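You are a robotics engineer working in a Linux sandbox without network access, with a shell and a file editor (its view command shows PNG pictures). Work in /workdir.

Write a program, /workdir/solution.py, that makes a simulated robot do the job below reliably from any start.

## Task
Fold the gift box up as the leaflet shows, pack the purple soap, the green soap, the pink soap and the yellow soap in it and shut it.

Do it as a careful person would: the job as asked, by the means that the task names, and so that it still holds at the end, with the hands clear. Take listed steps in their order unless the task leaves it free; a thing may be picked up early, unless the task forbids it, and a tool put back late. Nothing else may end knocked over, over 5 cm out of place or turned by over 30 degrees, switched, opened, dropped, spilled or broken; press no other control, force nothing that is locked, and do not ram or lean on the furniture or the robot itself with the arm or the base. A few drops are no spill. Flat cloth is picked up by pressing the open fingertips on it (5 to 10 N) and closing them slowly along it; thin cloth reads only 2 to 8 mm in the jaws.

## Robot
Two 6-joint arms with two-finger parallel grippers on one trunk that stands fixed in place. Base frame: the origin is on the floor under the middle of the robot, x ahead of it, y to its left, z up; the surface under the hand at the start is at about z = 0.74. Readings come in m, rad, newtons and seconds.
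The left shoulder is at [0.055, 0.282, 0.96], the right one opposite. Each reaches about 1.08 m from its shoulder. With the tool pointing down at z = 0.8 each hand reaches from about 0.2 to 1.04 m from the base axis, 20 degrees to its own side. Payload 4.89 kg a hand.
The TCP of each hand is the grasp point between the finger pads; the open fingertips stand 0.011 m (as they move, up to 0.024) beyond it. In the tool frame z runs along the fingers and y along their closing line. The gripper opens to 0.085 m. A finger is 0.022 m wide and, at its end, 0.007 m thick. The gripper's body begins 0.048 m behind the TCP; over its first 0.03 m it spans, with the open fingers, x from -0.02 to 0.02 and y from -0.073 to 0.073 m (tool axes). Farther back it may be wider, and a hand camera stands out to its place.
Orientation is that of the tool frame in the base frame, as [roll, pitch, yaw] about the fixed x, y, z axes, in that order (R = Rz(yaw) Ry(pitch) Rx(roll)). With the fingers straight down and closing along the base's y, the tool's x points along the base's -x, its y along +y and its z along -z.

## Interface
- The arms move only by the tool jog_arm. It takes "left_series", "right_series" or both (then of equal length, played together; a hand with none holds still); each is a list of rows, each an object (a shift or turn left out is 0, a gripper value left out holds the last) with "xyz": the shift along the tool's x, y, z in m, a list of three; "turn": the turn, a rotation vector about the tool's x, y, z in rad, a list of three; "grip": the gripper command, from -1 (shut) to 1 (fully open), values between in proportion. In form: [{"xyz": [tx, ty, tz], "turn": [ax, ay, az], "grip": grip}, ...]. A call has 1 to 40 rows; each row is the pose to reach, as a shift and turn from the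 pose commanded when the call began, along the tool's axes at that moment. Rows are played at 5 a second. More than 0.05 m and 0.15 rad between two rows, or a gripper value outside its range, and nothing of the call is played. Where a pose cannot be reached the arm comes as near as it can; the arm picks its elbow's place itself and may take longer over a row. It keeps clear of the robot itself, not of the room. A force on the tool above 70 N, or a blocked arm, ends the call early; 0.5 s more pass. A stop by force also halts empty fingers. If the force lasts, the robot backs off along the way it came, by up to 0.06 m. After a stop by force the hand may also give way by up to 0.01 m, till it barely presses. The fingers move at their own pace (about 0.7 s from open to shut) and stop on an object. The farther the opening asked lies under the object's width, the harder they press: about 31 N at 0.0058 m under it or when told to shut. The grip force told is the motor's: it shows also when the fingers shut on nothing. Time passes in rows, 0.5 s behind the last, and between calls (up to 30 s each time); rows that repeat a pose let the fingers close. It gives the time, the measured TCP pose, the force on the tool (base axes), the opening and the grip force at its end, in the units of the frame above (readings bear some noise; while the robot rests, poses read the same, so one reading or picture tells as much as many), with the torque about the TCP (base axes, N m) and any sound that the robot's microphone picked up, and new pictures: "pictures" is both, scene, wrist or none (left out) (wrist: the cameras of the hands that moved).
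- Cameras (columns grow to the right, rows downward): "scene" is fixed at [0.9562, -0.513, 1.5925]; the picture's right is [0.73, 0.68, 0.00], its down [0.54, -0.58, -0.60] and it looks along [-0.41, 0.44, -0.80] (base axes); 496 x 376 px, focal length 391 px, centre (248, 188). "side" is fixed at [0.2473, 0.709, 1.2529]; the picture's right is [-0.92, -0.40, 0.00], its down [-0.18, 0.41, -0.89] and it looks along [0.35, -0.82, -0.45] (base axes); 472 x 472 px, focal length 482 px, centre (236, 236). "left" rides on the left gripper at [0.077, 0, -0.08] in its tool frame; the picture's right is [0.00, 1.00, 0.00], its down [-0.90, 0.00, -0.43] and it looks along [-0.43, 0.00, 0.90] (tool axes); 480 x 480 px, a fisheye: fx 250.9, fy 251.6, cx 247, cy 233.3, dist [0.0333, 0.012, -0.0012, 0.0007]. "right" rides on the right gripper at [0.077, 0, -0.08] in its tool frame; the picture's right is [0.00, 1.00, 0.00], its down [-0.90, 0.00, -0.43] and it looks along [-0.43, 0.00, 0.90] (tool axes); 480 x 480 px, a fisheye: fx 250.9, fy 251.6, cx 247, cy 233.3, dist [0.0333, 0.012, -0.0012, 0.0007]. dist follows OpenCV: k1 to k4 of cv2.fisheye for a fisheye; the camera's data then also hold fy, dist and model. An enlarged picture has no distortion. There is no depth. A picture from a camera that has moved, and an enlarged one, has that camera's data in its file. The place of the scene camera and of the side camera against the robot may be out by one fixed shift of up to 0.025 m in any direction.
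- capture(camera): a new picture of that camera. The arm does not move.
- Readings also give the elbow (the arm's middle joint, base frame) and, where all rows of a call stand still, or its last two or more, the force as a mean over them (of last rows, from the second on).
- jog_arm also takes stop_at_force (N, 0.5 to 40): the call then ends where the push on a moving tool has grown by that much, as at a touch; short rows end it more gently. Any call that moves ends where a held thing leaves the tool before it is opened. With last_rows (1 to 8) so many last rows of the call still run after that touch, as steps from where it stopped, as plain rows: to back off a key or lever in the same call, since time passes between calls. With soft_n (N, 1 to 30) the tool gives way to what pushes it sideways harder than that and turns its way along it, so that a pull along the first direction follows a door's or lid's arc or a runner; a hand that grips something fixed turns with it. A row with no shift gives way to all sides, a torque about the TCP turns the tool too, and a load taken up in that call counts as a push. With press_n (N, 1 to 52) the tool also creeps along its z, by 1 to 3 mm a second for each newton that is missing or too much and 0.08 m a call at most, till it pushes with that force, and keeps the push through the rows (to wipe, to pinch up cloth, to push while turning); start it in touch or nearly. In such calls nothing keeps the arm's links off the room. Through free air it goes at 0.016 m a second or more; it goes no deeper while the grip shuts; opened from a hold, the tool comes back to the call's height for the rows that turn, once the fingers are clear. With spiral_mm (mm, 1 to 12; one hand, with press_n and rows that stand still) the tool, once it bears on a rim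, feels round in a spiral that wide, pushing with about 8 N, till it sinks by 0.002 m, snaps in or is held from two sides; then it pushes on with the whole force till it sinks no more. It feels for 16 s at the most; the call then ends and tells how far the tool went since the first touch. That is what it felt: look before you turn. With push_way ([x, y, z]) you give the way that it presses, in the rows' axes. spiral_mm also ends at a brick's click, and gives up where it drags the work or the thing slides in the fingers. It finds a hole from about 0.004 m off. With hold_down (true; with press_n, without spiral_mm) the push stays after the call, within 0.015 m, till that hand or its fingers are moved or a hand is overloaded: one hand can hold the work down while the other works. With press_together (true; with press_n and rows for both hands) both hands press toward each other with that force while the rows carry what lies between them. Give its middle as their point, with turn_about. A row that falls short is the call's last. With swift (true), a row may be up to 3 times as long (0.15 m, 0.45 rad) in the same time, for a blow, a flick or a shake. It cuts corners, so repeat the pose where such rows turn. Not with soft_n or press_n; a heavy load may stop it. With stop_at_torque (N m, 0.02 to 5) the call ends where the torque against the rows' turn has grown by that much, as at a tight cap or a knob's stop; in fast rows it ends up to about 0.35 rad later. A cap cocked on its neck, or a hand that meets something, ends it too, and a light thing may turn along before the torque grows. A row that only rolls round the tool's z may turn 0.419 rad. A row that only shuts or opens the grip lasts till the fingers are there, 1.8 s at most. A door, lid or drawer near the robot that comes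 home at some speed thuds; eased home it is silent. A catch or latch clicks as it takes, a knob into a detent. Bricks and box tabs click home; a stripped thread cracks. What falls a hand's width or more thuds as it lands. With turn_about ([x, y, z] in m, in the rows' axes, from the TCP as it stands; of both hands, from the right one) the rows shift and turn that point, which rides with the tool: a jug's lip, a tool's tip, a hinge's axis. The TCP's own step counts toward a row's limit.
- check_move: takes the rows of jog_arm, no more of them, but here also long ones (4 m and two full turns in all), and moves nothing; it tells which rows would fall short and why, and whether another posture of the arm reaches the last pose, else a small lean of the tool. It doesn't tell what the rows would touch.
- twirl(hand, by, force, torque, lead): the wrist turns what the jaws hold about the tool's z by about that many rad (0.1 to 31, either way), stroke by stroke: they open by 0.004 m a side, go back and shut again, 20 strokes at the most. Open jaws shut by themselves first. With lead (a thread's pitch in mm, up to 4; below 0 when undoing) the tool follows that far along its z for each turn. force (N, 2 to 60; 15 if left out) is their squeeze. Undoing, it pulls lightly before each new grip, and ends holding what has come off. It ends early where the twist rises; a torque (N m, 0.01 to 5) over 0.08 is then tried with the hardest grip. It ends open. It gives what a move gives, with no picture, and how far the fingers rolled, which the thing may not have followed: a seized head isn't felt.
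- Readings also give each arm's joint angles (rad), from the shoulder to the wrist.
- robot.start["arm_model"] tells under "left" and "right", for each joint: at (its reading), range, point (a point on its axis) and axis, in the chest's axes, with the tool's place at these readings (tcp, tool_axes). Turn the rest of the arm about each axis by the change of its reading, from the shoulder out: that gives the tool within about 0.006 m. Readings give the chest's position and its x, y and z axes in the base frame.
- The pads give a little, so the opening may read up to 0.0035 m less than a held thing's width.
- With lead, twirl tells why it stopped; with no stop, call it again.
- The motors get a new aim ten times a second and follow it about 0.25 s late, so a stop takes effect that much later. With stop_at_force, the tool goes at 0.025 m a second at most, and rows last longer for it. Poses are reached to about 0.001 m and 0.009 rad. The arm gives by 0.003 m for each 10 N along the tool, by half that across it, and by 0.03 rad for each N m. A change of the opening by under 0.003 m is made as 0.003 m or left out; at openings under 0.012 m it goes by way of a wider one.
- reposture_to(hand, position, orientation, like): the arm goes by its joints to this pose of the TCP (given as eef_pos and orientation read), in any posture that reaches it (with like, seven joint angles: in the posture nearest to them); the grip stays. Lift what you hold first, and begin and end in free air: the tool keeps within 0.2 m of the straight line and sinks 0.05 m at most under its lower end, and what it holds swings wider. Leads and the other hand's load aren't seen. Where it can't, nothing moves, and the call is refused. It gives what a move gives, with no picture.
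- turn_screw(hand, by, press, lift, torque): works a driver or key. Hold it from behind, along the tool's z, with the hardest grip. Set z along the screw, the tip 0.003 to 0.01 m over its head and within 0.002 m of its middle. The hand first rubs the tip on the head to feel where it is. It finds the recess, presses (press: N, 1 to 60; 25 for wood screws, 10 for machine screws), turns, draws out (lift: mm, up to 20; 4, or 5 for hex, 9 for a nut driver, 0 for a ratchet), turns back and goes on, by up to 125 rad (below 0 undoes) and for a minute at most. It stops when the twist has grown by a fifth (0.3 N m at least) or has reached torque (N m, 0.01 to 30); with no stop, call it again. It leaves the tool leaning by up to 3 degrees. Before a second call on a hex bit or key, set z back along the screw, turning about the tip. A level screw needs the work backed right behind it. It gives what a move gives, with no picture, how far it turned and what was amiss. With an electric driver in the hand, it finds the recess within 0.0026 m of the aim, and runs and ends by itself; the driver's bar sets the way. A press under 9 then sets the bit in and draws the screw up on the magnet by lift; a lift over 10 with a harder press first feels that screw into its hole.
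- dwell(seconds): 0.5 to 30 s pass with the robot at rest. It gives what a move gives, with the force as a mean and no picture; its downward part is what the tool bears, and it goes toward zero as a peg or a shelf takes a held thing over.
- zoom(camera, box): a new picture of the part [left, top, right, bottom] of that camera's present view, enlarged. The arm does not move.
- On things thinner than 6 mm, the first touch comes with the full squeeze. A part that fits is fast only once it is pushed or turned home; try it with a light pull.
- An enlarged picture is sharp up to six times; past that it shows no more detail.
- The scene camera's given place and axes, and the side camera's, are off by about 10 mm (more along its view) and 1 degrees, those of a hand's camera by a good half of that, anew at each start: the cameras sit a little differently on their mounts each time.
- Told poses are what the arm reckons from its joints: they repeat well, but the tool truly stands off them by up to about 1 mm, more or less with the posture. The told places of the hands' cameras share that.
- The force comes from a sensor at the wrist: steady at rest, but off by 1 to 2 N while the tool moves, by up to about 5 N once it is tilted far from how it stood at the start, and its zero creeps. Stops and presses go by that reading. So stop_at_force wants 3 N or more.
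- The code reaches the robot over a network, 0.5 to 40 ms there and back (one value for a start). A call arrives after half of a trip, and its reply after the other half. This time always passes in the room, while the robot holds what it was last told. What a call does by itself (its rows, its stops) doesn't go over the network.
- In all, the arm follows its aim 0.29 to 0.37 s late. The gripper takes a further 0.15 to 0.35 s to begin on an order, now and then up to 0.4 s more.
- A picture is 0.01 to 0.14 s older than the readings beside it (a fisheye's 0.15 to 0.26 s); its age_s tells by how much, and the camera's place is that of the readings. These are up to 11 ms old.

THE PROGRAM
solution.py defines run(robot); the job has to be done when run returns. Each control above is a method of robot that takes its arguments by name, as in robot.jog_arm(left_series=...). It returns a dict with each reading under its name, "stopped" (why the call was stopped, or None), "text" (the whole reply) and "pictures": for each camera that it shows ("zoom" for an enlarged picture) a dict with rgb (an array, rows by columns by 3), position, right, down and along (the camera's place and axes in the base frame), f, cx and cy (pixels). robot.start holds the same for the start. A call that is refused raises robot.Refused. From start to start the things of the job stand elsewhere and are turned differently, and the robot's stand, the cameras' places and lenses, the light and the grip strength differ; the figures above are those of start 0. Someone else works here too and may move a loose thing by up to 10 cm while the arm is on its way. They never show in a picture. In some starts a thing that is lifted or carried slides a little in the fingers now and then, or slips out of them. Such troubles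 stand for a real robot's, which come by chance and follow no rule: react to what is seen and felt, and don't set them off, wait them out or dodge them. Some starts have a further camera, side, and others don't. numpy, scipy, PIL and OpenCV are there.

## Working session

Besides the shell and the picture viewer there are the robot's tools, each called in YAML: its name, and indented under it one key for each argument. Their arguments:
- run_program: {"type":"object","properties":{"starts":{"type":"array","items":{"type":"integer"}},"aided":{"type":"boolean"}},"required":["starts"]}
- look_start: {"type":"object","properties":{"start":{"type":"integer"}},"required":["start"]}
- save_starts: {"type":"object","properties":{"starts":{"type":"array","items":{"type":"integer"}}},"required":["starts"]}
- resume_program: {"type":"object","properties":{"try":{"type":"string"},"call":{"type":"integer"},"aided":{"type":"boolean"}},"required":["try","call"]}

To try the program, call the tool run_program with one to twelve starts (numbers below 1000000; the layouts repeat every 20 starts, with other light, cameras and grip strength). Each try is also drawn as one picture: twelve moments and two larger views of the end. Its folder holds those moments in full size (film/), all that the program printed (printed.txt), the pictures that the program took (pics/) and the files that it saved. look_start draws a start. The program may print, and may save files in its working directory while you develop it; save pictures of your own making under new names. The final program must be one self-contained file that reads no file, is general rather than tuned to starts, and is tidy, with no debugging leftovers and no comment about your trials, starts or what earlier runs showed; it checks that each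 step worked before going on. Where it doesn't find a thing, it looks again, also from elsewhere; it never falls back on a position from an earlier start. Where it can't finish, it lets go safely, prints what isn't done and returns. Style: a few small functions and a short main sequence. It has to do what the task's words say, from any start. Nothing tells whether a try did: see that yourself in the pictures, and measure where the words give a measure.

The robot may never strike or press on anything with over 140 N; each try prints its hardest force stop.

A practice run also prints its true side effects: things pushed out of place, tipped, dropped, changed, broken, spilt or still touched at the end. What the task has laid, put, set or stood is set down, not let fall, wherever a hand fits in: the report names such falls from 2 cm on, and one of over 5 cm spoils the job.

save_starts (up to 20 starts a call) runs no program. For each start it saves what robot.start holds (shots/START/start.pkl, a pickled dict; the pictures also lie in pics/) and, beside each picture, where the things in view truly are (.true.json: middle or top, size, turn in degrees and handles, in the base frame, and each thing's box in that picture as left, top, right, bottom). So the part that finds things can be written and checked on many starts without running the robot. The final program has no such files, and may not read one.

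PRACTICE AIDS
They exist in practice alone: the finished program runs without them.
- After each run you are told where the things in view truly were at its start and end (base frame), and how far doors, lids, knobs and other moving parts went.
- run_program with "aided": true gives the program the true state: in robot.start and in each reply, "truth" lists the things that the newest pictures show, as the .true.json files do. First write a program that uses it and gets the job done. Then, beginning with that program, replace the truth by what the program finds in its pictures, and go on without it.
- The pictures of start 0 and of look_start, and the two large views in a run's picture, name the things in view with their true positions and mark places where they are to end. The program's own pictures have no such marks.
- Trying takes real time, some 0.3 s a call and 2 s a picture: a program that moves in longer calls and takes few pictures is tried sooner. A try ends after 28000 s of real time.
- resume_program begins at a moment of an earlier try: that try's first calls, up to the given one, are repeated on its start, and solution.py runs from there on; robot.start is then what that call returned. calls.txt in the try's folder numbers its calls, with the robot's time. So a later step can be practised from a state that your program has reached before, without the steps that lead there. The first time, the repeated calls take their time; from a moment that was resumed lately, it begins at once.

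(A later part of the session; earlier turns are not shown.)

```bash
cd /workdir; wc -l dev/*.py; cat dev/mk.sh dev/build.sh dev/pk.sh dev/lg.sh
```

```text
    30 dev/base.py
    57 dev/debug.py
    36 dev/e1.py
    36 dev/e10.py
    17 dev/e11.py
    12 dev/e12.py
    21 dev/e13.py
    40 dev/e14.py
    22 dev/e15.py
    77 dev/e16.py
    71 dev/e17.py
    26 dev/e18.py
    14 dev/e19.py
    23 dev/e2.py
    26 dev/e3.py
    34 dev/e4.py
    30 dev/e5.py
    25 dev/e6.py
    44 dev/e7.py
    24 dev/e8.py
    28 dev/e9.py
     1 dev/err.py
   114 dev/fold.py
    20 dev/geom.py
    24 dev/inject.py
   675 dev/job.py
   503 dev/job_035.py
   530 dev/job_039.py
   591 dev/job_040.py
   588 dev/job_045.py
   651 dev/job_049.py
   135 dev/lib.py
    16 dev/m1.py
    23 dev/m2.py
   198 dev/motion.py
   189 dev/motion_045.py
    16 dev/off.py
     2 dev/pose.py
     2 dev/res.py
   254 dev/sight.py
   241 dev/sight_040.py
   245 dev/sight_045.py
   246 dev/sight_046.py
   254 dev/sight_049.py
    36 dev/stats.py
    12 dev/t1.py
    25 dev/t10.py
    11 dev/t11.py
    26 dev/t12.py
    19 dev/t13.py
    10 dev/t14.py
    32 dev/t15.py
    30 dev/t16.py
    25 dev/t17.py
    21 dev/t18.py
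    34 dev/t19.py
    19 dev/t2.py
    25 dev/t20.py
    27 dev/t21.py
    18 dev/t3.py
    25 dev/t4.py
    44 dev/t5.py
    15 dev/t6.py
    16 dev/t7.py
     7 dev/t8.py
    17 dev/t9.py
    18 dev/truth.py
    19 dev/view.py
  6742 total
#!/bin/bash
# mk.sh [RUN STEP [LASTSTEP]]: build the dev program, optionally for resuming
cd /workdir/dev
python3 - "$@" <<'P'
import sys, pickle
a = sys.argv[1:]
if a:
    b = open('/workdir/runs/%s/%s.pkl' % (a[0], a[1]), 'rb').read(); print('resume', a[0], 'call', pickle.loads(b)[-1])
    open('res.py', 'w').write('\nRESUME = %r\n' % ((a[1], b, a[2] if len(a) > 2 else None),))
else: open('res.py', 'w').write('\nRESUME = None\n')
P
./build.sh motion.py sight.py job.py debug.py res.py m2.py
#!/bin/bash
cd /workdir/dev; cat "$@" > ../solution.py; python3 -m py_compile ../solution.py
#!/bin/bash
# pk.sh RUN STARTS: short logs from packing on
for s in $2; do echo "== $s"; sed -n "/===== ${3:-pack}/,\$p" /workdir/runs/$1_start$s/log.txt | grep -v "shot dropped\|thud" | sed -E 's/  */ /g; s/ [LR][BF]E=(8[5-9]|9[0-2])\??//g; s/ [LR]S=(8[3-9]|90)\??//g; s/ FW=(89|90)\??//; s/ IW=9[0-2]\??//; s/ WT=[0-9]+\??//; s/ [LR]LW=9.\??//g; s/ flap=5.\??//; s/^#([0-9]+) [0-9]+/\1/; s/\[ /[/g; s/ F \[[^]]*\]//; s/ n[0-9]+ m[0-9.]+ x[0-9]+ \([^)]*\)//; s/ \([-0-9 ]+\) top/ top/; s/ tip//; s/([0-9])\.[0-9]? /\1 /g; s/([0-9])\.[0-9]?\]/\1]/g; s/; the commanded.*//' | cut -c1-110; done
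#!/bin/bash
# lg.sh RUN "STARTS" [FROMSTEP [TOSTEP]]: logs of a batch from a step on
cd /workdir
for s in $2; do d=runs/$1_start$s; echo "== $d"; grep '!!\|BAD\|NONE' <(sed "/===== ${3:-clear}/,\$d" $d/log.txt) | cut -c1-150; sed -n "/===== ${3:-clear}/,/===== ${4:-zzz}/p" $d/log.txt | grep -v " hold \| edge " | sed -E 's/  */ /g; s/gap //; s/\[ /[/g; s/ [LR][BF]E=(8[5-9]|9[0-2])\??//g; s/ [LR]S=(8[3-9]|90)\??//g; s/FW=(89|90)\?? IW=(89|90)\??//; s/ WT=(89|90|91)\??//' | cut -c1-170; done
```

```bash
cd /workdir; cat dev/motion.py
```

```text
from contextlib import suppress

import numpy as np
import cv2
from scipy.optimize import least_squares
from scipy.spatial.transform import Rotation as Rot

TABLE = 0.74
TIP = 24.0
U, V, UP = np.eye(3)
HANDS = {'left': 1, 'right': -1}


class Failed(Exception):
    """A step that could not be done."""


class Slipped(Failed):
    """What was between the fingers has left them."""


def vec(*values):
    return np.array(values, float)


def sind(angle):
    return np.sin(np.radians(angle))


def cosd(angle):
    return np.cos(np.radians(angle))


def tool_axes(z, x):
    z = z / np.linalg.norm(z)
    x = x - z * (x @ z)
    x = x / np.linalg.norm(x)
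    return Rot.from_matrix(np.stack([x, np.cross(z, x), z], 1))


def turn_between(start, goal):
    """The turn from one attitude to another; a half turn takes the camera round the robot's side, as the wrist needs."""
    turn = (start.inv() * goal).as_rotvec()
    angle = np.linalg.norm(turn)
    if angle > 2 and (start * Rot.from_rotvec(turn / 2)).apply(U)[0] > 0:
        return turn * (1 - 2 * np.pi / angle)
    return turn


def grip_for(opening):
    return float(np.clip(opening / 42.5 - 1, -1, 1))


class Frame:
    """Millimetres on the table: u across the box (toward the robot), v toward the lid, z up."""

    def __init__(self, x, y, heading):
        self.put(x, y, heading)

    def put(self, x, y, heading):
        v = vec(cosd(heading), sind(heading), 0)
        u = np.cross(v, UP)
        self.heading = heading
        self.origin = vec(x, y, TABLE)
        self.axes = np.stack([u if u[0] <= 0 else -u, v, UP], 1)

    @property
    def front(self):
        """The hand at the front wall's end."""
        return 'left' if self.heading < 0 else 'right'

    @property
    def back(self):
        """The hand at the lid's end."""
        return 'right' if self.heading < 0 else 'left'

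    def other(self, hand):
        return self.front if hand == self.back else self.back

    def side(self, hand):
        """The way to this hand's end."""
        return V if hand == self.back else -V

    def world(self, points):
        return self.origin + np.asarray(points, float) @ self.axes.T / 1000

    def local(self, points):
        return (points - self.origin) @ self.axes * 1000

    def pose(self, tip, camera, lean=(0, 0, 0), opening=None):
        """The hand with its shut fingertips at tip, its camera toward camera, leaning by lean (degrees)."""
        lean = np.asarray(lean, float)
        angle = np.linalg.norm(lean)
        back = UP * cosd(angle) + lean * sind(angle) / max(angle, 1e-9)
        rot = tool_axes(-self.axes @ back, self.axes @ camera)
        return self.world(tip) - rot.apply([0, 0, TIP / 1000]), rot, opening


class Arms:
    """Moves the hands through poses given in the base frame and keeps the newest readings."""

    def __init__(self, robot):
        self.robot = robot
        self.now = dict(robot.start)
        self.mounts = {hand: np.zeros(6) for hand in HANDS}
        self.table_hues = {}
        self.clicks = 0

    def call(self, name, **arguments):
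        reply = getattr(self.robot, name)(**arguments)
        self.now.update(reply)
        self.clicks += sum(line.count('click') for line in reply['text'].splitlines() if line.startswith('heard'))
        return reply

    def look(self, *hands):
        """New views from these hands, once they have come to rest."""
        self.wait(0.5)
        views = [View(self.call('capture', camera=hand)['pictures'][hand], self.mounts[hand], self.table_hues.get(hand))
                 for hand in hands]
        for hand, view in zip(hands, views):
            self.table_hues.setdefault(hand, view.table)
        return views

    def pose(self, hand):
        return vec(*self.now[hand + '_eef_pos']), Rot.from_euler('xyz', self.now[hand + '_orientation'])

    def tip(self, hand):
        position, rot = self.pose(hand)
        return position + rot.apply([0, 0, TIP / 1000])

    def force(self, hand):
        return vec(*self.now[hand + '_contact_force'])

    def gap(self, hand):
        return 1000 * self.now[hand + '_finger_gap']

    def rows(self, paths, step):
        last = {hand: self.pose(hand) for hand in paths}
        rows = {hand: [] for hand in paths}
        for i in range(max(map(len, paths.values()))):
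            goal = {hand: path[min(i, len(path) - 1)] for hand, path in paths.items()}
            turn = {hand: turn_between(last[hand][1], goal[hand][1]) for hand in paths}
            count = 1 + int(max(max(np.linalg.norm(goal[hand][0] - last[hand][0]) * 1000 / step,
                                    np.linalg.norm(turn[hand]) / 0.14) for hand in paths))
            for hand, (position, rot) in last.items():
                rows[hand] += [(position + (goal[hand][0] - position) * k, rot * Rot.from_rotvec(turn[hand] * k),
                                goal[hand][2]) for k in np.arange(1, count + 1) / count]
            last = {hand: pose[:2] for hand, pose in goal.items()}
        return rows

    def move(self, paths, step=40, **options):
        """Plays a list of poses for each hand, step mm a row at most; tells whether a touch ended it."""
        rows = self.rows(paths, step)
        base = {hand: self.pose(hand) for hand in paths}
        while any(rows.values()):
            count = min(40, *(next((i for i, row in enumerate(rows[hand]) if (base[hand][1].inv() * row[1]).magnitude() > 2.6),
                                   len(rows[hand])) for hand in rows))
            series = {}
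            for hand, (origin, axes) in base.items():
                series[hand + '_series'] = [
                    dict(xyz=axes.inv().apply(position - origin).tolist(), turn=(axes.inv() * rot).as_rotvec().tolist(),
                         **({} if opening is None else {'grip': grip_for(opening)}))
                    for position, rot, opening in rows[hand][:count]]
            stopped = self.call('jog_arm', **series, **options)['stopped']
            if stopped and 'left the tool' in stopped:
                raise Slipped(stopped)
            if stopped and 'stop_at_force' in options:
                return True
            if stopped:
                raise Failed(stopped)
            base = {hand: rows[hand][count - 1][:2] for hand in rows}
            rows = {hand: rows[hand][count:] for hand in rows}
        return False

    def go(self, hand, *poses, **options):
        return self.move({hand: poses}, **options)

    def insist(self, hand, pose, **options):
        """Goes to a pose and stays a moment, also if card snaps through between the fingers on the way."""
        for _ in range(3):
            with suppress(Slipped):
                return self.go(hand, pose, pose, pose, **options)

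    def shift(self, hand, *offsets, opening=None, **options):
        position, rot = self.pose(hand)
        return self.go(hand, *[(position + offset / 1000, rot, opening) for offset in offsets], **options)

    def press(self, hand, way, newtons, rows, **options):
        way = self.pose(hand)[1].inv().apply(way).tolist()
        self.call('jog_arm', **{hand + '_series': [{}] * rows}, press_n=newtons, push_way=way, **options)

    def grip(self, hand, opening):
        self.call('jog_arm', **{hand + '_series': [{'grip': grip_for(opening)}]})

    def wait(self, seconds):
        while seconds >= 0.5:
            self.call('dwell', seconds=float(min(seconds, 30)))
            seconds -= 30
```

```bash
cd /workdir; cat dev/sight.py
```

```text
# Hues against the table's, as log(red / green) and log(blue / green). Shade deepens a hue and bright light pales it.
HUES = [('table', 0, 0), ('glare', 0.09, 0.13), ('white', 0.2, 0.13), ('card', 0.24, -0.01), ('card', 0.3, -0.1),
        ('card', 0.47, -0.3), ('purple', 0.31, 0.45), ('green', 0.06, -0.2), ('pink', 0.39, 0.23),
        ('yellow', 0.2, -0.29), ('yellow', 0.26, -0.4), ('yellow', 0.38, -0.75)]
# A soap's width, length and top: flat, on another soap, on its edge, on its end.
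STANCES = (42, 62, 20), (42, 62, 40), (20, 62, 42), (20, 42, 62)
CELL = 0.004
MAP = np.stack(np.meshgrid(np.arange(0.1, 1.1, CELL), np.arange(-0.75, 0.75, CELL), [TABLE], indexing='ij'), -1)[:, :, 0]


class View:
    """A hand camera's picture, sorted into materials, with the correction of the camera's mount."""

    def __init__(self, picture, mount, table=None):
        self.picture, self.mount = picture, mount
        rgb = cv2.GaussianBlur(picture['rgb'].astype(np.float32), (0, 0), 0.7)
        hue = np.log((rgb[..., ::2] + 8) / (rgb[..., 1:2] + 8))
        lit = rgb.max(2) > 45
        if table is None:
            table = np.median(hue[lit & (hue[..., 0] < np.percentile(hue[lit, 0], 25))], 0)
        for _ in range(3):
            near = lit & (np.linalg.norm(hue - table, axis=2) < 0.1)
            table = np.median(hue[near], 0) if near.sum() > 3000 else table
        self.table, self.light = table, (rgb / 255) ** 2.2
        nearest = np.argmin([np.linalg.norm(hue - table - known[1:], axis=2) for known in HUES], 0)
        names = np.where(lit, np.array([known[0] for known in HUES])[nearest], '')
        brightness = rgb[..., 1] / np.median(rgb[near, 1])
        shade = (names == 'green') & (brightness + 2 * np.minimum(table[1] - hue[..., 1], 0.28) < 1.03)
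        names[(names == 'yellow') & (brightness < 0.7)] = 'card'
        names[shade] = ''
        row, column = np.indices(lit.shape) - vec(picture['cy'], picture['cx'])[:, None, None]
        pads = (row > 15) & (np.abs(column) < 30) & (names == 'table')
        links = (row > 50) & (brightness < 0.5) & (names == 'card')
        names[pads | links] = ''
        self.masks = {name: np.float32(names == name) for name, *_ in HUES}
        self.masks['backdrop'] = self.masks['table'] + shade + self.masks['glare'] * (brightness > 0.9)

    def place(self):
        axes = np.stack([self.picture[key] for key in ('right', 'down', 'along')], 1)
        return self.picture['position'] + axes @ self.mount[:3] / 1000, axes @ Rot.from_rotvec(np.radians(self.mount[3:])).as_matrix()

    def bend(self, angle):
        return angle * np.polyval([*self.picture['dist'][::-1], 1], angle ** 2)

    def project(self, points):
        position, axes = self.place()
        x, y, z = np.moveaxis((points - position) @ axes, -1, 0)
        radius = np.hypot(x, y) + 1e-9
        scale = self.bend(np.arctan2(radius, z)) / radius
        lens = self.picture
        return np.stack([lens['cx'] + lens['f'] * scale * x, lens['cy'] + lens['fy'] * scale * y], -1)

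    def cast(self, pixels, height):
        """Where the rays of these pixels meet the level plane at this height."""
        position, axes = self.place()
        lens, angles = self.picture, np.linspace(0, 1.5, 300)
        flat = (pixels - (lens['cx'], lens['cy'])) / (lens['f'], lens['fy'])
        radius = np.linalg.norm(flat, axis=1, keepdims=True) + 1e-9
        angle = np.interp(radius, self.bend(angles), angles)
        rays = np.hstack([flat / radius * np.sin(angle), np.cos(angle)]) @ axes.T
        return position + rays * (height - position[2]) / np.minimum(rays[:, 2:], -0.01)

    def plan(self, name, height=0):
        """The material's mask, laid out on the map."""
        return sample(self.masks[name], self.project(MAP + UP * height))


def sample(image, pixels):
    return cv2.remap(image, pixels.astype(np.float32), None, cv2.INTER_LINEAR)


def mirrored(*corners):
    return [*corners, *[(-u, v) for u, v in corners[::-1]]]


def panels():
    """Each panel of the blank: its parent, a point on its crease, the way it points and its outline."""
    table = {'floor': (None, (0, 79.5), -V, mirrored((86, -79.5), (86, 79.5))),
             'front': ('floor', (0, -79.5), -V, mirrored((86.5, -131.6), (86.5, -79.5))),
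             'top': ('front', (0, -131.6), -V, mirrored((83.5, -136.4), (83.5, -131.6))),
             'inner': ('top', (0, -136.4), -V, mirrored((30, -186.1), (31, -188), (63, -188), (64, -186.1), (80.7, -186.1), (83.5, -136.4))),
             'back': ('floor', (0, 79.5), V, mirrored((86, 79.5), (86, 131.7))),
             'lid': ('back', (0, 131.7), V, mirrored((82.5, 131.7), (82.5, 283.6))),
             'flap': ('lid', (0, 283.6), V, mirrored((77.5, 283.6), (66, 327.5)))}
    wing = (82.5, 136), (91, 138.3), (100, 144), (109, 154), (118, 168), (127, 186), (127, 261), (82.5, 278)
    for s in (-1, 1):
        table['wing', s] = 'lid', (82.5 * s, 0), U * s, [(u * s, v) for u, v in wing]
        table['side', s] = 'floor', (86 * s, 0), U * s, [(86 * s, -77), (138 * s, -77), (138 * s, 77), (86 * s, 77)]
        for t, tip in ((-1, 136.2), (1, 134.5)):
            ear = (88, 77), (136.5, 77), (136.5, tip - 19), (126.5, tip), (88, tip)
            table['ear', s, t] = ('side', s), (0, 77 * t), V * t, [(u * s, v * t) for u, v in ear]
    return table


def along_outline(corners):
    return np.vstack([np.linspace(vec(*a, 0.8), vec(*b, 0.8), 1 + int(np.hypot(*np.subtract(a, b)) / 5), endpoint=False)
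                      for a, b in zip(corners, corners[1:] + corners[:1])])


PANELS = panels()
OUTLINES = {name: along_outline(panel[3]) for name, panel in PANELS.items()}


def painted(outlines, shape, scale=1):
    image = np.zeros((shape[0] * scale, shape[1] * scale), np.uint8)
    for outline in outlines:
        cv2.fillPoly(image, [np.int32(np.round(((outline + 0.5) * scale - 0.5) * 16))], 1, shift=4)
    return image


def find_edges(view, outlines, reach):
    """Pairs the points on the model's silhouette with the card's edge against the table in the picture."""
    drawn = [view.project(outline) for outline in outlines]
    pixels = np.vstack(drawn)
    normals = np.vstack([np.roll(line, -1, 0) - np.roll(line, 1, 0) for line in drawn])[:, ::-1] * (1, -1)
    normals /= np.linalg.norm(normals, axis=1, keepdims=True) + 1e-9
    def across(image, steps, scale=1):
        return sample(image, (pixels[:, None] + normals[:, None] * steps[:, None] + 0.5) * scale - 0.5)
    inside = across(painted(drawn, view.light.shape[:2], 4), vec(-2, -0.5, 0.5, 2), 4) @ vec(1, 1, -1, -1)
    normals *= np.sign(inside)[:, None]
    steps = np.arange(-reach - 3, reach + 3.1, 0.5)
    card, backdrop, light = (across(image, steps) for image in (view.masks['card'], view.masks['backdrop'], view.light))
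    parted = card[:, :-12] + card[:, 2:-10] + backdrop[:, 10:-2] + backdrop[:, 12:] > 3.5
    contrast = parted * np.linalg.norm(light[:, 4:-8] - light[:, 8:-4], axis=2)
    best = (contrast * (1 - np.abs(steps[6:-6]) / (3 * reach))).argmax(1)
    window = np.take_along_axis(light, (best[:, None] + np.arange(13))[..., None], 1)
    window = window - window[:, -1:]
    share = (window * window[:, :1]).sum(2) / ((window[:, :1] ** 2).sum(2) + 1e-9)
    offset = steps[best] + (np.clip(share, 0, 1).sum(1) - 0.5) * 0.5
    found = np.flatnonzero((np.abs(inside) == 2) & parted.any(1))
    return found, normals[found], (pixels + normals * offset[:, None])[found]


class Box(Frame):
    """What is known of the box: its pose, its creases' angles, whether it is rocked back onto its lid, and what it holds."""

    def __init__(self, x, y, heading):
        super().__init__(x, y, heading)
        self.folds = dict.fromkeys(PANELS, 0.0)
        self.rocked = False
        self.holds = {}

    def outlines(self):
        """The panels' outlines in the base frame, for both faces of the card."""
        placed, outlines = {None: (np.eye(3), np.zeros(3))}, []
        angles = {**self.folds, 'floor': self.folds['back'] * self.rocked}
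        for name, (parent, crease, out, _) in PANELS.items():
            turn = Rot.from_rotvec(np.cross(out, UP) * np.radians(angles[name])).as_matrix()
            pivot = vec(*crease, 0.8)
            axes, origin = placed[parent]
            axes, origin = placed[name] = axes @ turn, origin + axes @ (pivot - turn @ pivot)
            outlines += [self.world((OUTLINES[name] + face * UP) @ axes.T + origin) for face in (-0.8, 0.8)]
        return outlines

    def search(self, views, turns=45):
        """Takes the place on the whole table that suits the silhouette best, turned by so many degrees at most."""
        evidence = np.clip(sum(view.plan('card') - view.plan('table') for view in views), -1, 1)
        shadow = [views[0].cast(views[0].project(line), TABLE) - self.origin for line in self.outlines()]
        places = []
        for turn in range(-turns, turns, 3):
            spin = Rot.from_rotvec(UP * np.radians(turn))
            shape = painted([spin.apply(line)[:, 1::-1] / CELL + 100 for line in shadow], (201, 201))
            template = 2.0 * shape - cv2.dilate(shape, np.ones((13, 13)))
            score = cv2.filter2D(evidence, -1, template, borderType=cv2.BORDER_CONSTANT)
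            places.append((score.max(), *peak(score)[:2], (self.heading + turn + 180) % 360 - 180))
        self.put(*max(places)[1:])

    def covered(self, views, weights):
        """The pixels of each material within the silhouette, weighted and summed."""
        shapes = [painted([view.project(line) for line in self.outlines()], view.light.shape[:2]) for view in views]
        return sum(weight * (shape * view.masks[name]).sum() for view, shape in zip(views, shapes) for name, weight in weights.items())

    def scan(self, views, name):
        """Takes the angle of one crease that suits the silhouette best; of equally good ones, the nearest."""
        expected = self.folds[name]
        def merit(angle):
            self.folds[name] = angle
            return self.covered(views, {'card': 1, 'backdrop': -1}) - abs(angle - expected)
        self.folds[name] = max(range(0, 125, 5), key=merit)

    def fit(self, views, free=(), mounts=()):
        """Refines the pose, the free creases and the given camera mounts on the card's edges."""
        start = np.hstack([self.origin[:2] * 1000, self.heading, [self.folds[name] for name in free], *mounts])
        spread = np.hstack([[20] * 3, [10] * len(free), *[[5, 5, 10, 0.6, 0.6, 0.6]] * len(mounts)])

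        def outlines(values):
            self.put(*values[:2] / 1000, values[2])
            self.folds.update(zip(free, values[3:]))
            for mount, correction in zip(mounts, values[3 + len(free):].reshape(-1, 6)):
                mount[:] = correction
            return self.outlines()

        def misses(values):
            points = np.vstack(outlines(values))
            return np.hstack([((view.project(points[found]) - pixels) * normals).sum(1)
                              for view, (found, normals, pixels) in zip(views, edges)] + [(values - start) / spread])

        values = start
        for reach in (14, 7, 4, 3):
            edges = [find_edges(view, outlines(values), reach) for view in views]
            values = least_squares(misses, values, loss='cauchy', f_scale=reach / 5, x_scale=spread, ftol=1e-4).x
        return misses(values)[:-len(values)]

    def in_the_way(self, place, way, width):
        """How much of the walls and of the soaps in the box lies under fingers that close along this way on this width."""
        steps = np.arange(width / 2, width / 2 + 19, 2)
        fingers = [self.local(place + (way * step + np.cross(UP, way) * edge) / 1000)
                   for step in (*steps, *-steps) for edge in (-11, 0, 11)]
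        walls = sum(abs(max(abs(u) - 86, abs(v) - 78)) < 3 for u, v, _ in fingers) if self.folds['top'] else 0
        return walls + sum(np.all(np.abs(point - soap)[:2] < (18, 28)) for point in fingers for soap in self.holds.values())


def peak(score):
    return MAP.reshape(-1, 3)[score.argmax()]


def spot_soap(views, colour):
    """Roughly where this soap lies, or None. Each view counts most for what lies under its camera."""
    def steepness(view):
        rays = view.place()[0] - MAP
        return rays[..., 2] / np.linalg.norm(rays, axis=2)
    votes = sum(cv2.GaussianBlur(view.plan(colour, 0.018) * steepness(view) ** 3, (0, 0), 7) for view in views)
    return peak(votes) if votes.max() > 0.025 else None


def fit_soap(view, colour):
    """The soap's middle on the table, the way its length points and its stance, or None if it isn't seen whole."""
    spot = spot_soap([view], colour)
    if spot is None:
        return None
    patches = cv2.connectedComponents(cv2.morphologyEx(np.uint8(view.masks[colour]), cv2.MORPH_OPEN, np.ones((5, 5))))[1]
    points = view.cast(np.argwhere(patches)[:, ::-1], TABLE + 0.02) - spot
    near = np.linalg.norm(points, axis=1) < 0.065
    labels = patches[patches > 0][near]
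    sizes = np.bincount(labels)[labels]
    ways = np.array([(cosd(angle), sind(angle), 0) for angle in range(0, 360, 15)]).T * 1000
    seen = (points[near][sizes > 0.15 * sizes.max(initial=0)] @ ways).max(0, initial=0)

    def misses(values, width, length, top):
        soap = Frame(*spot[:2] + values[:2] / 1000, values[2])
        corners = np.array(mirrored((width - 1, length - 2), (width - 1, 2 - length))) / 2
        face, foot = (((view.cast(view.project(soap.world([(u, v, z) for u, v in corners])), TABLE + 0.02) - spot) @ ways).max(0)
                      for z in (top, 0))
        return seen - np.clip(seen, face, np.maximum(face, foot))

    fits = [(least_squares(misses, vec(0, 0, angle), args=stance), stance) for stance in STANCES for angle in (0, 60, 120)]
    best, stance = min(fits, key=lambda fit: (fit[0].cost + 5) * (1 if fit[1] == STANCES[0] else 3))
    STAT['soap'] = np.sqrt(np.mean(best.fun ** 2)); STAT['costs'] = [min(f[0].cost for f in fits if f[1] == k) for k in STANCES]
    if np.abs(best.fun).max() > 7:
        return None
    return spot + vec(*best.x[:2], 0) / 1000, vec(cosd(best.x[2]), sind(best.x[2]), 0), stance
STAT = {}
```

```bash
cd /workdir; sed -n 1,380p dev/job.py
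```

```text
# Finding things

SOAPS = 'purple', 'green', 'pink', 'yellow'
SLOTS = [vec(u, v, 0) for u in (-31, 31) for v in (-32, 37)]
SIDES = ('side', -1), ('side', 1)
EARS = ('ear', 1, 1), ('ear', -1, 1), ('ear', -1, -1), ('ear', 1, -1)
WINGS = ('wing', 1), ('wing', -1)
HOMEWARD = vec(-1, 0, 0)


def hover(place, camera, height, opening=None):
    """The hand upright with its grasp point so many millimetres over a place on the table."""
    return vec(*place[:2], TABLE + height / 1000), tool_axes(-UP, camera), opening


def rise(arms, hand, height):
    missing = height - 1000 * (arms.tip(hand)[2] - TABLE)
    if missing > 1:
        arms.shift(hand, UP * missing)


def survey(arms):
    """Views of the whole table from high up, with the cameras turned three ways."""
    views = []
    for hand in HANDS:
        rise(arms, hand, 300)
    for x, camera, height in ((0.72, vec(0, 1, 0), 320), (0.58, HOMEWARD, 340), (0.62, vec(0, -1, 0), 280)):
        arms.move({hand: [hover((x, 0.22 * s), camera * (1, s, 1), height, 0)] for hand, s in HANDS.items()})
        views += arms.look(*HANDS)
    arms.move({hand: [hover((0.58, 0.25 * s), HOMEWARD, 300)] for hand, s in HANDS.items()})
    return views


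def skim(arms, home):
    """Views from low over the work place."""
    views = []
    for height, turned, lean in ((200, 0, 0), (70, 0, 0), (70, 1, 25)):
        arms.move({hand: [home.pose(V * 50 + side * 150 + UP * height, side if turned else U, side * lean, 0)]
                   for hand, side in ((home.front, -V), (home.back, V))})
        views += arms.look(*HANDS) if height < 100 else []
    return views


def locate(box, views, free=(), mounts=()):
    """Brings the box's pose and the free creases up to date, provided that the views bear them out."""
    pose, folds = (*box.origin[:2], box.heading), dict(box.folds)
    for name in free:
        box.scan(views, name)
    misses = box.fit(views, free, mounts)
    STAT['fit'] = len(misses), np.median(np.abs(misses)) if len(misses) else 9, box.covered(views, {'table': 1})
    if len(misses) > 70 and np.median(np.abs(misses)) < 1.3 and box.covered(views, {'table': 1}) < 1500 * len(views):
        return True
    box.put(*pose)
    box.folds = folds
    return False


def inspect(arms, box, hand, *free, reach=130, height=120, lean=20):
    """Looks at the box from this hand's end; where it isn't as expected, from higher up, and then all over the table."""
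    side = box.side(hand)
    rise(arms, hand, height - 20)
    for lift in (0, 110):
        arms.go(hand, box.pose(side * reach + UP * (height + lift), side, side * lean, 0))
        views = arms.look(hand)
        if locate(box, views, free):
            return
    pose = *box.origin[:2], box.heading
    box.search(views)
    if not locate(box, views, free):
        box.put(*pose)
        raise Failed('the box is not seen in the shape it should have')


def work_place(box, bare):
    """Where the blank is folded: along the table's near edge, its lid to the side it already points to."""
    edge = np.median(MAP[bare[:, 50:-50].argmax(0), 0, 0])
    side = np.sign(box.heading)
    return Frame(edge + 0.178, -0.03 * side, 90 * side)


def find_things(arms):
    """The blank, its work place, the soaps and a map of the bare table. The blank's outline also trues up the cameras."""
    for mount in arms.mounts.values():
        mount[:] = 0
    views = survey(arms)
    box = Box(0.6, 0, -90)
    box.search(views[2:4], 180)
    soaps = {colour: spot_soap(views, colour) for colour in SOAPS}
    bare = sum(view.plan('table') for view in views) > 0.5
    home = work_place(box, bare)
    if any(place is None for place in soaps.values()) or not locate(box, views + skim(arms, home), mounts=arms.mounts.values()):
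        raise Failed('the blank and the four soaps are not all in sight')
    return box, home, soaps, bare


# Soaps

def travel(arms, hand, lane, place, camera, height, opening=None):
    """Takes the hand to a place; long ways lead along a lane (an x over the work place), clear of the leaflet."""
    rise(arms, hand, height - TIP)
    here = arms.pose(hand)[0]
    via = [(min(lane, here[0]), here[1]), (min(lane, place[0]), place[1])] if abs(place[1] - here[1]) > 0.12 else []
    arms.go(hand, *[hover(point, camera, height, opening) for point in via + [place]])


def open_side(box, place):
    """The side from which no wall hides a soap at this place."""
    u, v, _ = box.local(place)
    if not box.folds['top'] or max(abs(u), abs(v)) > 150:
        return HOMEWARD
    return box.axes @ V * np.copysign(1, v * max(abs(u) - 86, abs(v) - 78))


def grips(box, middle, along, width, length):
    """The ways to take a soap, those with most room for the fingers first: place, closing way, width, and if it is plain."""
    across = np.cross(UP, along)
    ways = [(middle + along * shift * length, across, width, not shift) for shift in (0, 0.00025, -0.00025)]
    return sorted(ways + [(middle, along, length, False)], key=lambda grip: box.in_the_way(*grip[:3]))


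def pick(arms, box, hand, colour, place):
    """Grips the soap; tells its stance and whether it is held plainly across its middle, or None."""
    missed = 0
    for _ in range(6):
        arms.go(hand, hover(place, open_side(box, place), 95, 62))
        soap = fit_soap(*arms.look(hand), colour)
        if soap is None:
            return None
        aimed, (place, along, (width, length, top)) = place, soap
        if np.linalg.norm(place - aimed) < 0.012:
            point, closing, held, plain = grips(box, place, along, width, length)[missed % 4]
            camera = np.cross(UP, closing) * np.copysign(1, closing[1])
            arms.go(hand, hover(point, camera, top + 60, held + 13))
            arms.go(hand, hover(point, camera, top + 9), stop_at_force=6)
            st(arms, box, hand, 'down %d %s' % (held, plain))
            if 1000 * (arms.pose(hand)[0][2] - TABLE) < top + 17:
                arms.grip(hand, 0)
                if abs(arms.gap(hand) - held) < 5:
                    return (width, length, top), plain
                arms.grip(hand, held + 13)
            rise(arms, hand, 70)
            missed += 1
    return None


def set_down(arms, frame, hand, spot, camera, stance, highest=np.inf):
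    """Lowers the soap till it touches, and lets go unless that was too high up. One that stood is leant over to lie flat."""
    lean = 40 if stance[0] < 30 else 0
    def at(z):
        return frame.pose(spot + UP * z, camera, np.cross(camera, UP) * lean)
    arms.go(hand, at(max(64, frame.local(arms.tip(hand))[2])), at(64))
    arms.go(hand, at(0), stop_at_force=4)
    st(arms, frame, hand, 'set')
    if arms.gap(hand) < 12:
        raise Slipped('the fingers are empty')
    if frame.local(arms.tip(hand))[2] > highest:
        return False
    arms.grip(hand, arms.gap(hand) + 8)
    arms.shift(hand, arms.pose(hand)[1].apply(-UP * 60))
    return True


def find_again(arms, hand, colour, heights=(90, 240)):
    """Where the soap lies now: looked for under the hand, from higher up, and then all over the table."""
    for height in heights:
        rise(arms, hand, height)
        place = spot_soap(arms.look(hand), colour)
        if place is not None:
            return place
    place = spot_soap(survey(arms), colour)
    if place is None:
        raise Failed(f'the {colour} soap is not in sight')
    return place


def steps_between(box, home, share=1.0):
    return [Frame(*(box.origin + (home.origin - box.origin) * k)[:2], box.heading + (home.heading - box.heading) * k)
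            for k in np.linspace(0, share, 12)]


def clear_work_place(arms, box, home, soaps, bare):
    """Sets aside the soaps that lie where the blank or the fingers will pass."""
    def cell(point):
        return tuple(np.round((point[:2] - MAP[0, 0, :2]) / CELL).astype(int))
    corners = [(u, v, 0) for u, v in mirrored((162, -212), (162, 360))]
    passed = painted([(frame.world(corners) - MAP[0, 0])[:, 1::-1] / CELL for frame in steps_between(box, home)], bare.shape)
    apart = cv2.distanceTransform(1 - passed, cv2.DIST_L2, 5) * CELL
    room = cv2.distanceTransform(cv2.morphologyEx(np.uint8(bare), cv2.MORPH_CLOSE, np.ones((3, 3))), cv2.DIST_L2, 5) * CELL
    for colour in SOAPS:
        for attempt in range(6):
            if apart[cell(soaps[colour])] > 0.04:
                break
            free = (apart > 0.06) & (room > 0.06) & (MAP[..., 0] < home.origin[0] + 0.12) & (np.abs(MAP[..., 1]) < 0.6)
            for other in set(SOAPS) - {colour}:
                free &= np.linalg.norm(MAP - soaps[other], axis=2) > 0.1
            if attempt == 5 or not free.any():
                raise Failed(f'the {colour} soap cannot be set aside')
            spot = peak(np.where(free, -np.linalg.norm(MAP - soaps[colour], axis=2), -9))
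            hand = 'left' if spot[1] > 0 else 'right'
            with suppress(Slipped):
                travel(arms, hand, home.origin[0], soaps[colour], HOMEWARD, 95, 62)
                if held := pick(arms, box, hand, colour, soaps[colour]):
                    travel(arms, hand, home.origin[0], spot, HOMEWARD, held[0][2] + 50)
                    set_down(arms, home, hand, home.local(spot), U, held[0])
            soaps[colour] = find_again(arms, hand, colour)


def square_up(arms, box, home):
    """Slides the blank to the work place under two fingertips, which slip on it a little."""
    sides = {home.front: -V, home.back: V}
    for _ in range(10):
        arms.move({hand: [home.pose(V * 70 + side * 190 + UP * 170, side, side * 10, 0)] for hand, side in sides.items()})
        views = arms.look(*sides)
        box.search(views, 180)
        if not locate(box, views):
            continue
        if np.all(np.abs(home.local(box.origin)) < (8, 20, 1)) and abs(box.heading - home.heading) < 2.5:
            return
        borne = [v for v in range(-100, 261, 10) if -140 < home.local(box.world(V * v))[0] < 145 or abs(v - 60) < 100]

        def pose(hand, frame, z):
            point = home.local(frame.world(vec(0, borne[-1 if hand == home.back else 0], z)))
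            return home.pose(point, sides[hand], sides[hand] * 15, 0)
        arms.move({hand: [pose(hand, box, 100), pose(hand, box, 14)] for hand in sides})
        for hand in sides:
            arms.go(hand, pose(hand, box, -4), stop_at_force=5)
        way = steps_between(box, home, 1 if abs(box.heading - home.heading) > 15 else 1.2)
        arms.move({hand: [pose(hand, frame, box.local(arms.tip(hand))[2]) for frame in way] for hand in sides}, step=10, press_n=8)
        arms.move({hand: [pose(hand, way[-1], 60)] for hand in sides})
    raise Failed('the blank does not slide to the work place')


# Folding

def ray(angle):
    """The direction this far up from the way to the lid."""
    return vec(0, cosd(angle), sind(angle))


def corner_at(box, point, side, roll=20):
    """The hand leaning to its side, with the lowest corner of its fingertips at point."""
    return box.pose(point + 11 * (UP * sind(roll) - side * cosd(roll)), side, side * roll, 0)


def open_at(box, point, camera, lean, opening):
    """The hand with the middle between its fingertips at point; opened fingers are shorter."""
    position, rot, _ = box.pose(point, camera, lean)
    shorter = 0.89 * (54.8 - np.sqrt(55 ** 2 - (opening / 2 - 5) ** 2))
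    return position + rot.apply([0, 0, shorter / 1000]), rot, opening


def stand_by(arms, box, hand, reach=250):
    side = box.side(hand)
    rise(arms, hand, 110)
    arms.go(hand, box.pose(side * reach + UP * max(130, box.local(arms.tip(hand))[2]), side, side * 20, 0))


def make_way(arms, box, hand):
    """Takes a hand up over the lid's height and well out to its own end."""
    rise(arms, hand, 230)
    stand_by(arms, box, hand, 380)


def hold_down(arms, box, hand, u, v, lean):
    """Presses the card to the table with the shut fingertips, the hand leaning to its own end."""
    side = box.side(hand)
    def at(z):
        return box.pose(vec(u, v, z) + side * max(z, 0) / 3, side, side * lean, 0)
    rise(arms, hand, 110)
    arms.go(hand, at(130), at(70))
    if not arms.go(hand, at(0), at(-4), stop_at_force=5) or box.local(arms.tip(hand))[2] > 20:
        raise Failed('the table was not felt under the card')
    arms.press(hand, -UP, 25, 6, hold_down=True)
    st(arms, box, hand, 'hold')


def pin(arms, box, holder, u, v, lean, *free, reach=130):
    """One hand holds the card down; the other looks whether that is at the right spot."""
    worker = box.other(holder)
    stand_by(arms, box, worker, reach + 90)
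    hold_down(arms, box, holder, u, v, lean)
    inspect(arms, box, worker, *free, reach=reach)
    if np.hypot(*(box.local(arms.tip(holder))[:2] - (u, v))) > 15:
        raise Failed('the box has moved')


def lift_edge(arms, box, hand, hinge, out, length, side):
    """Presses the back of a finger against the edge of a flat panel and drags it up by friction."""
    start = hinge + out * (length + 10)
    arms.go(hand, corner_at(box, start + UP * 100, side), corner_at(box, start + UP * 6, side))
    arms.go(hand, corner_at(box, start - UP * 5, side), step=2, stop_at_force=3)
    way, push = -box.axes @ out, 7.5
    for _ in range(4):
        arms.shift(hand, way * push, way * push, way * push, step=2)
        force = -arms.force(hand) @ way
        if force > 5:
            break
        push = min(4, (8 - force) * 0.6)
    st(arms, box, hand, 'edge')
    def arc(angle):
        radius = length - min(1, angle / 15)
        return box.axes @ (out * (radius * cosd(angle) - length) + UP * radius * sind(angle))
    arms.shift(hand, *[arc(angle) for angle in np.linspace(0, 64, 16)[1:]], step=8)
    arms.go(hand, corner_at(box, hinge + out * (length + 20) + UP * length * sind(64), side))


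def finger_at(angle, length):
    """Where the shut fingertips stand (reach from the crease, height) to bear on a panel at this angle."""
    if angle <= 90:
        return length * cosd(angle) + 13.3, max(2, length * sind(angle) - 19)
    radius = length - 14
    corner = (12.5, 7) if angle < 132 else (6.3, 0)
    return radius * cosd(angle) + 0.8 * sind(angle) + corner[0], 0.8 + radius * sind(angle) - 0.8 * cosd(angle) - corner[1]


def fold_over(arms, box, hand, hinge, out, length, side, start, top, seconds):
    """Sweeps a raised panel over to the top angle, holds it there and lets it spring back; false if its edge caught."""
    def at(reach, z):
        return corner_at(box, hinge + out * reach + UP * z, side)
    sweep = [at(*finger_at(angle, length)) for angle in np.linspace(start, top, 2 + int((top - start) / 8))]
    arms.go(hand, at(length + 20, 100), at(length + 20, finger_at(start, length)[1]))
    if arms.go(hand, *sweep, step=12, stop_at_force=16):
        st(arms, box, hand, 'CAUGHT')
        arms.shift(hand, box.axes @ (out * 10 + UP * 10), box.axes @ (out * 30 + UP * 60))
        return False
    st(arms, box, hand, 'over %.0f' % top)
    arms.wait(seconds)
    arms.go(hand, *[at(*finger_at(angle, length)) for angle in np.linspace(top, 90, 5)], at(45, length - 10), at(45, 95), step=15)
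    return True


def fold_panel(arms, box, hand, name, length, along, least, top, seconds, reach):
    """Folds a flat panel until it rests at the least angle or more; card springs back by a third."""
    _, crease, out, _ = PANELS[name]
    hinge, side = vec(*crease, 0) + along, V if out[0] else U
    for _ in range(7):
        angle = box.folds[name]
        if angle >= least:
            return
        if angle < 13:
            lift_edge(arms, box, hand, hinge, out, length, side)
        elif fold_over(arms, box, hand, hinge, out, length, side, max(18, angle - 10), top, seconds):
            top = min(top + 6, 170)
        inspect(arms, box, hand, name, reach=reach)
        box.folds[name] = min(box.folds[name], 32 if angle < 13 else top)
    raise Failed(f'the {name} panel does not stay up')


def fold_sides(arms, box):
    pin(arms, box, box.front, 0, -15, 30, *SIDES)
    for side in SIDES:
        fold_panel(arms, box, box.back, side, 52, V * 25, 76, 145, 15, 130)


def pinch_side(arms, box, hand, s):
    """Takes a side wall from above, which keeps it upright and the box in place."""
    side = box.side(hand)
    def at(u, z):
        return box.pose(vec(u * s, 0, z) + side * 35, side, side * 30, 45)
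    rise(arms, hand, 100)
    arms.go(hand, at(90, 110), at(90, 70))
    if not arms.go(hand, at(90, 25), at(86, 25), stop_at_force=10):
        arms.grip(hand, 0)
    st(arms, box, hand, 'pinch')
    if not 0.8 < arms.gap(hand) < 5:
        inspect(arms, box, hand, ('side', s))
        raise Failed('the side wall was missed')


def fold_ear(arms, box, hand, s, t):
    """Sweeps an ear round its upright crease, well past square."""
    hinge = vec(86 * s, 77 * t, 14)
    def at(angle, z=0):
        along, normal = vec(-s * sind(angle), t * cosd(angle), 0), vec(s * cosd(angle), t * sind(angle), 0)
        half = max(11 * abs(normal[1]) + 6.3 * abs(normal[0]), 7 * abs(normal[1]) + 12.5 * abs(normal[0]))
        return box.pose(hinge + 38 * along + (half + 0.8) * normal + UP * z, V * t, opening=0)
    arms.go(hand, at(-35, 90), at(-35))
    arms.go(hand, *[at(angle) for angle in np.linspace(-20, 150, 16)], step=12)
```

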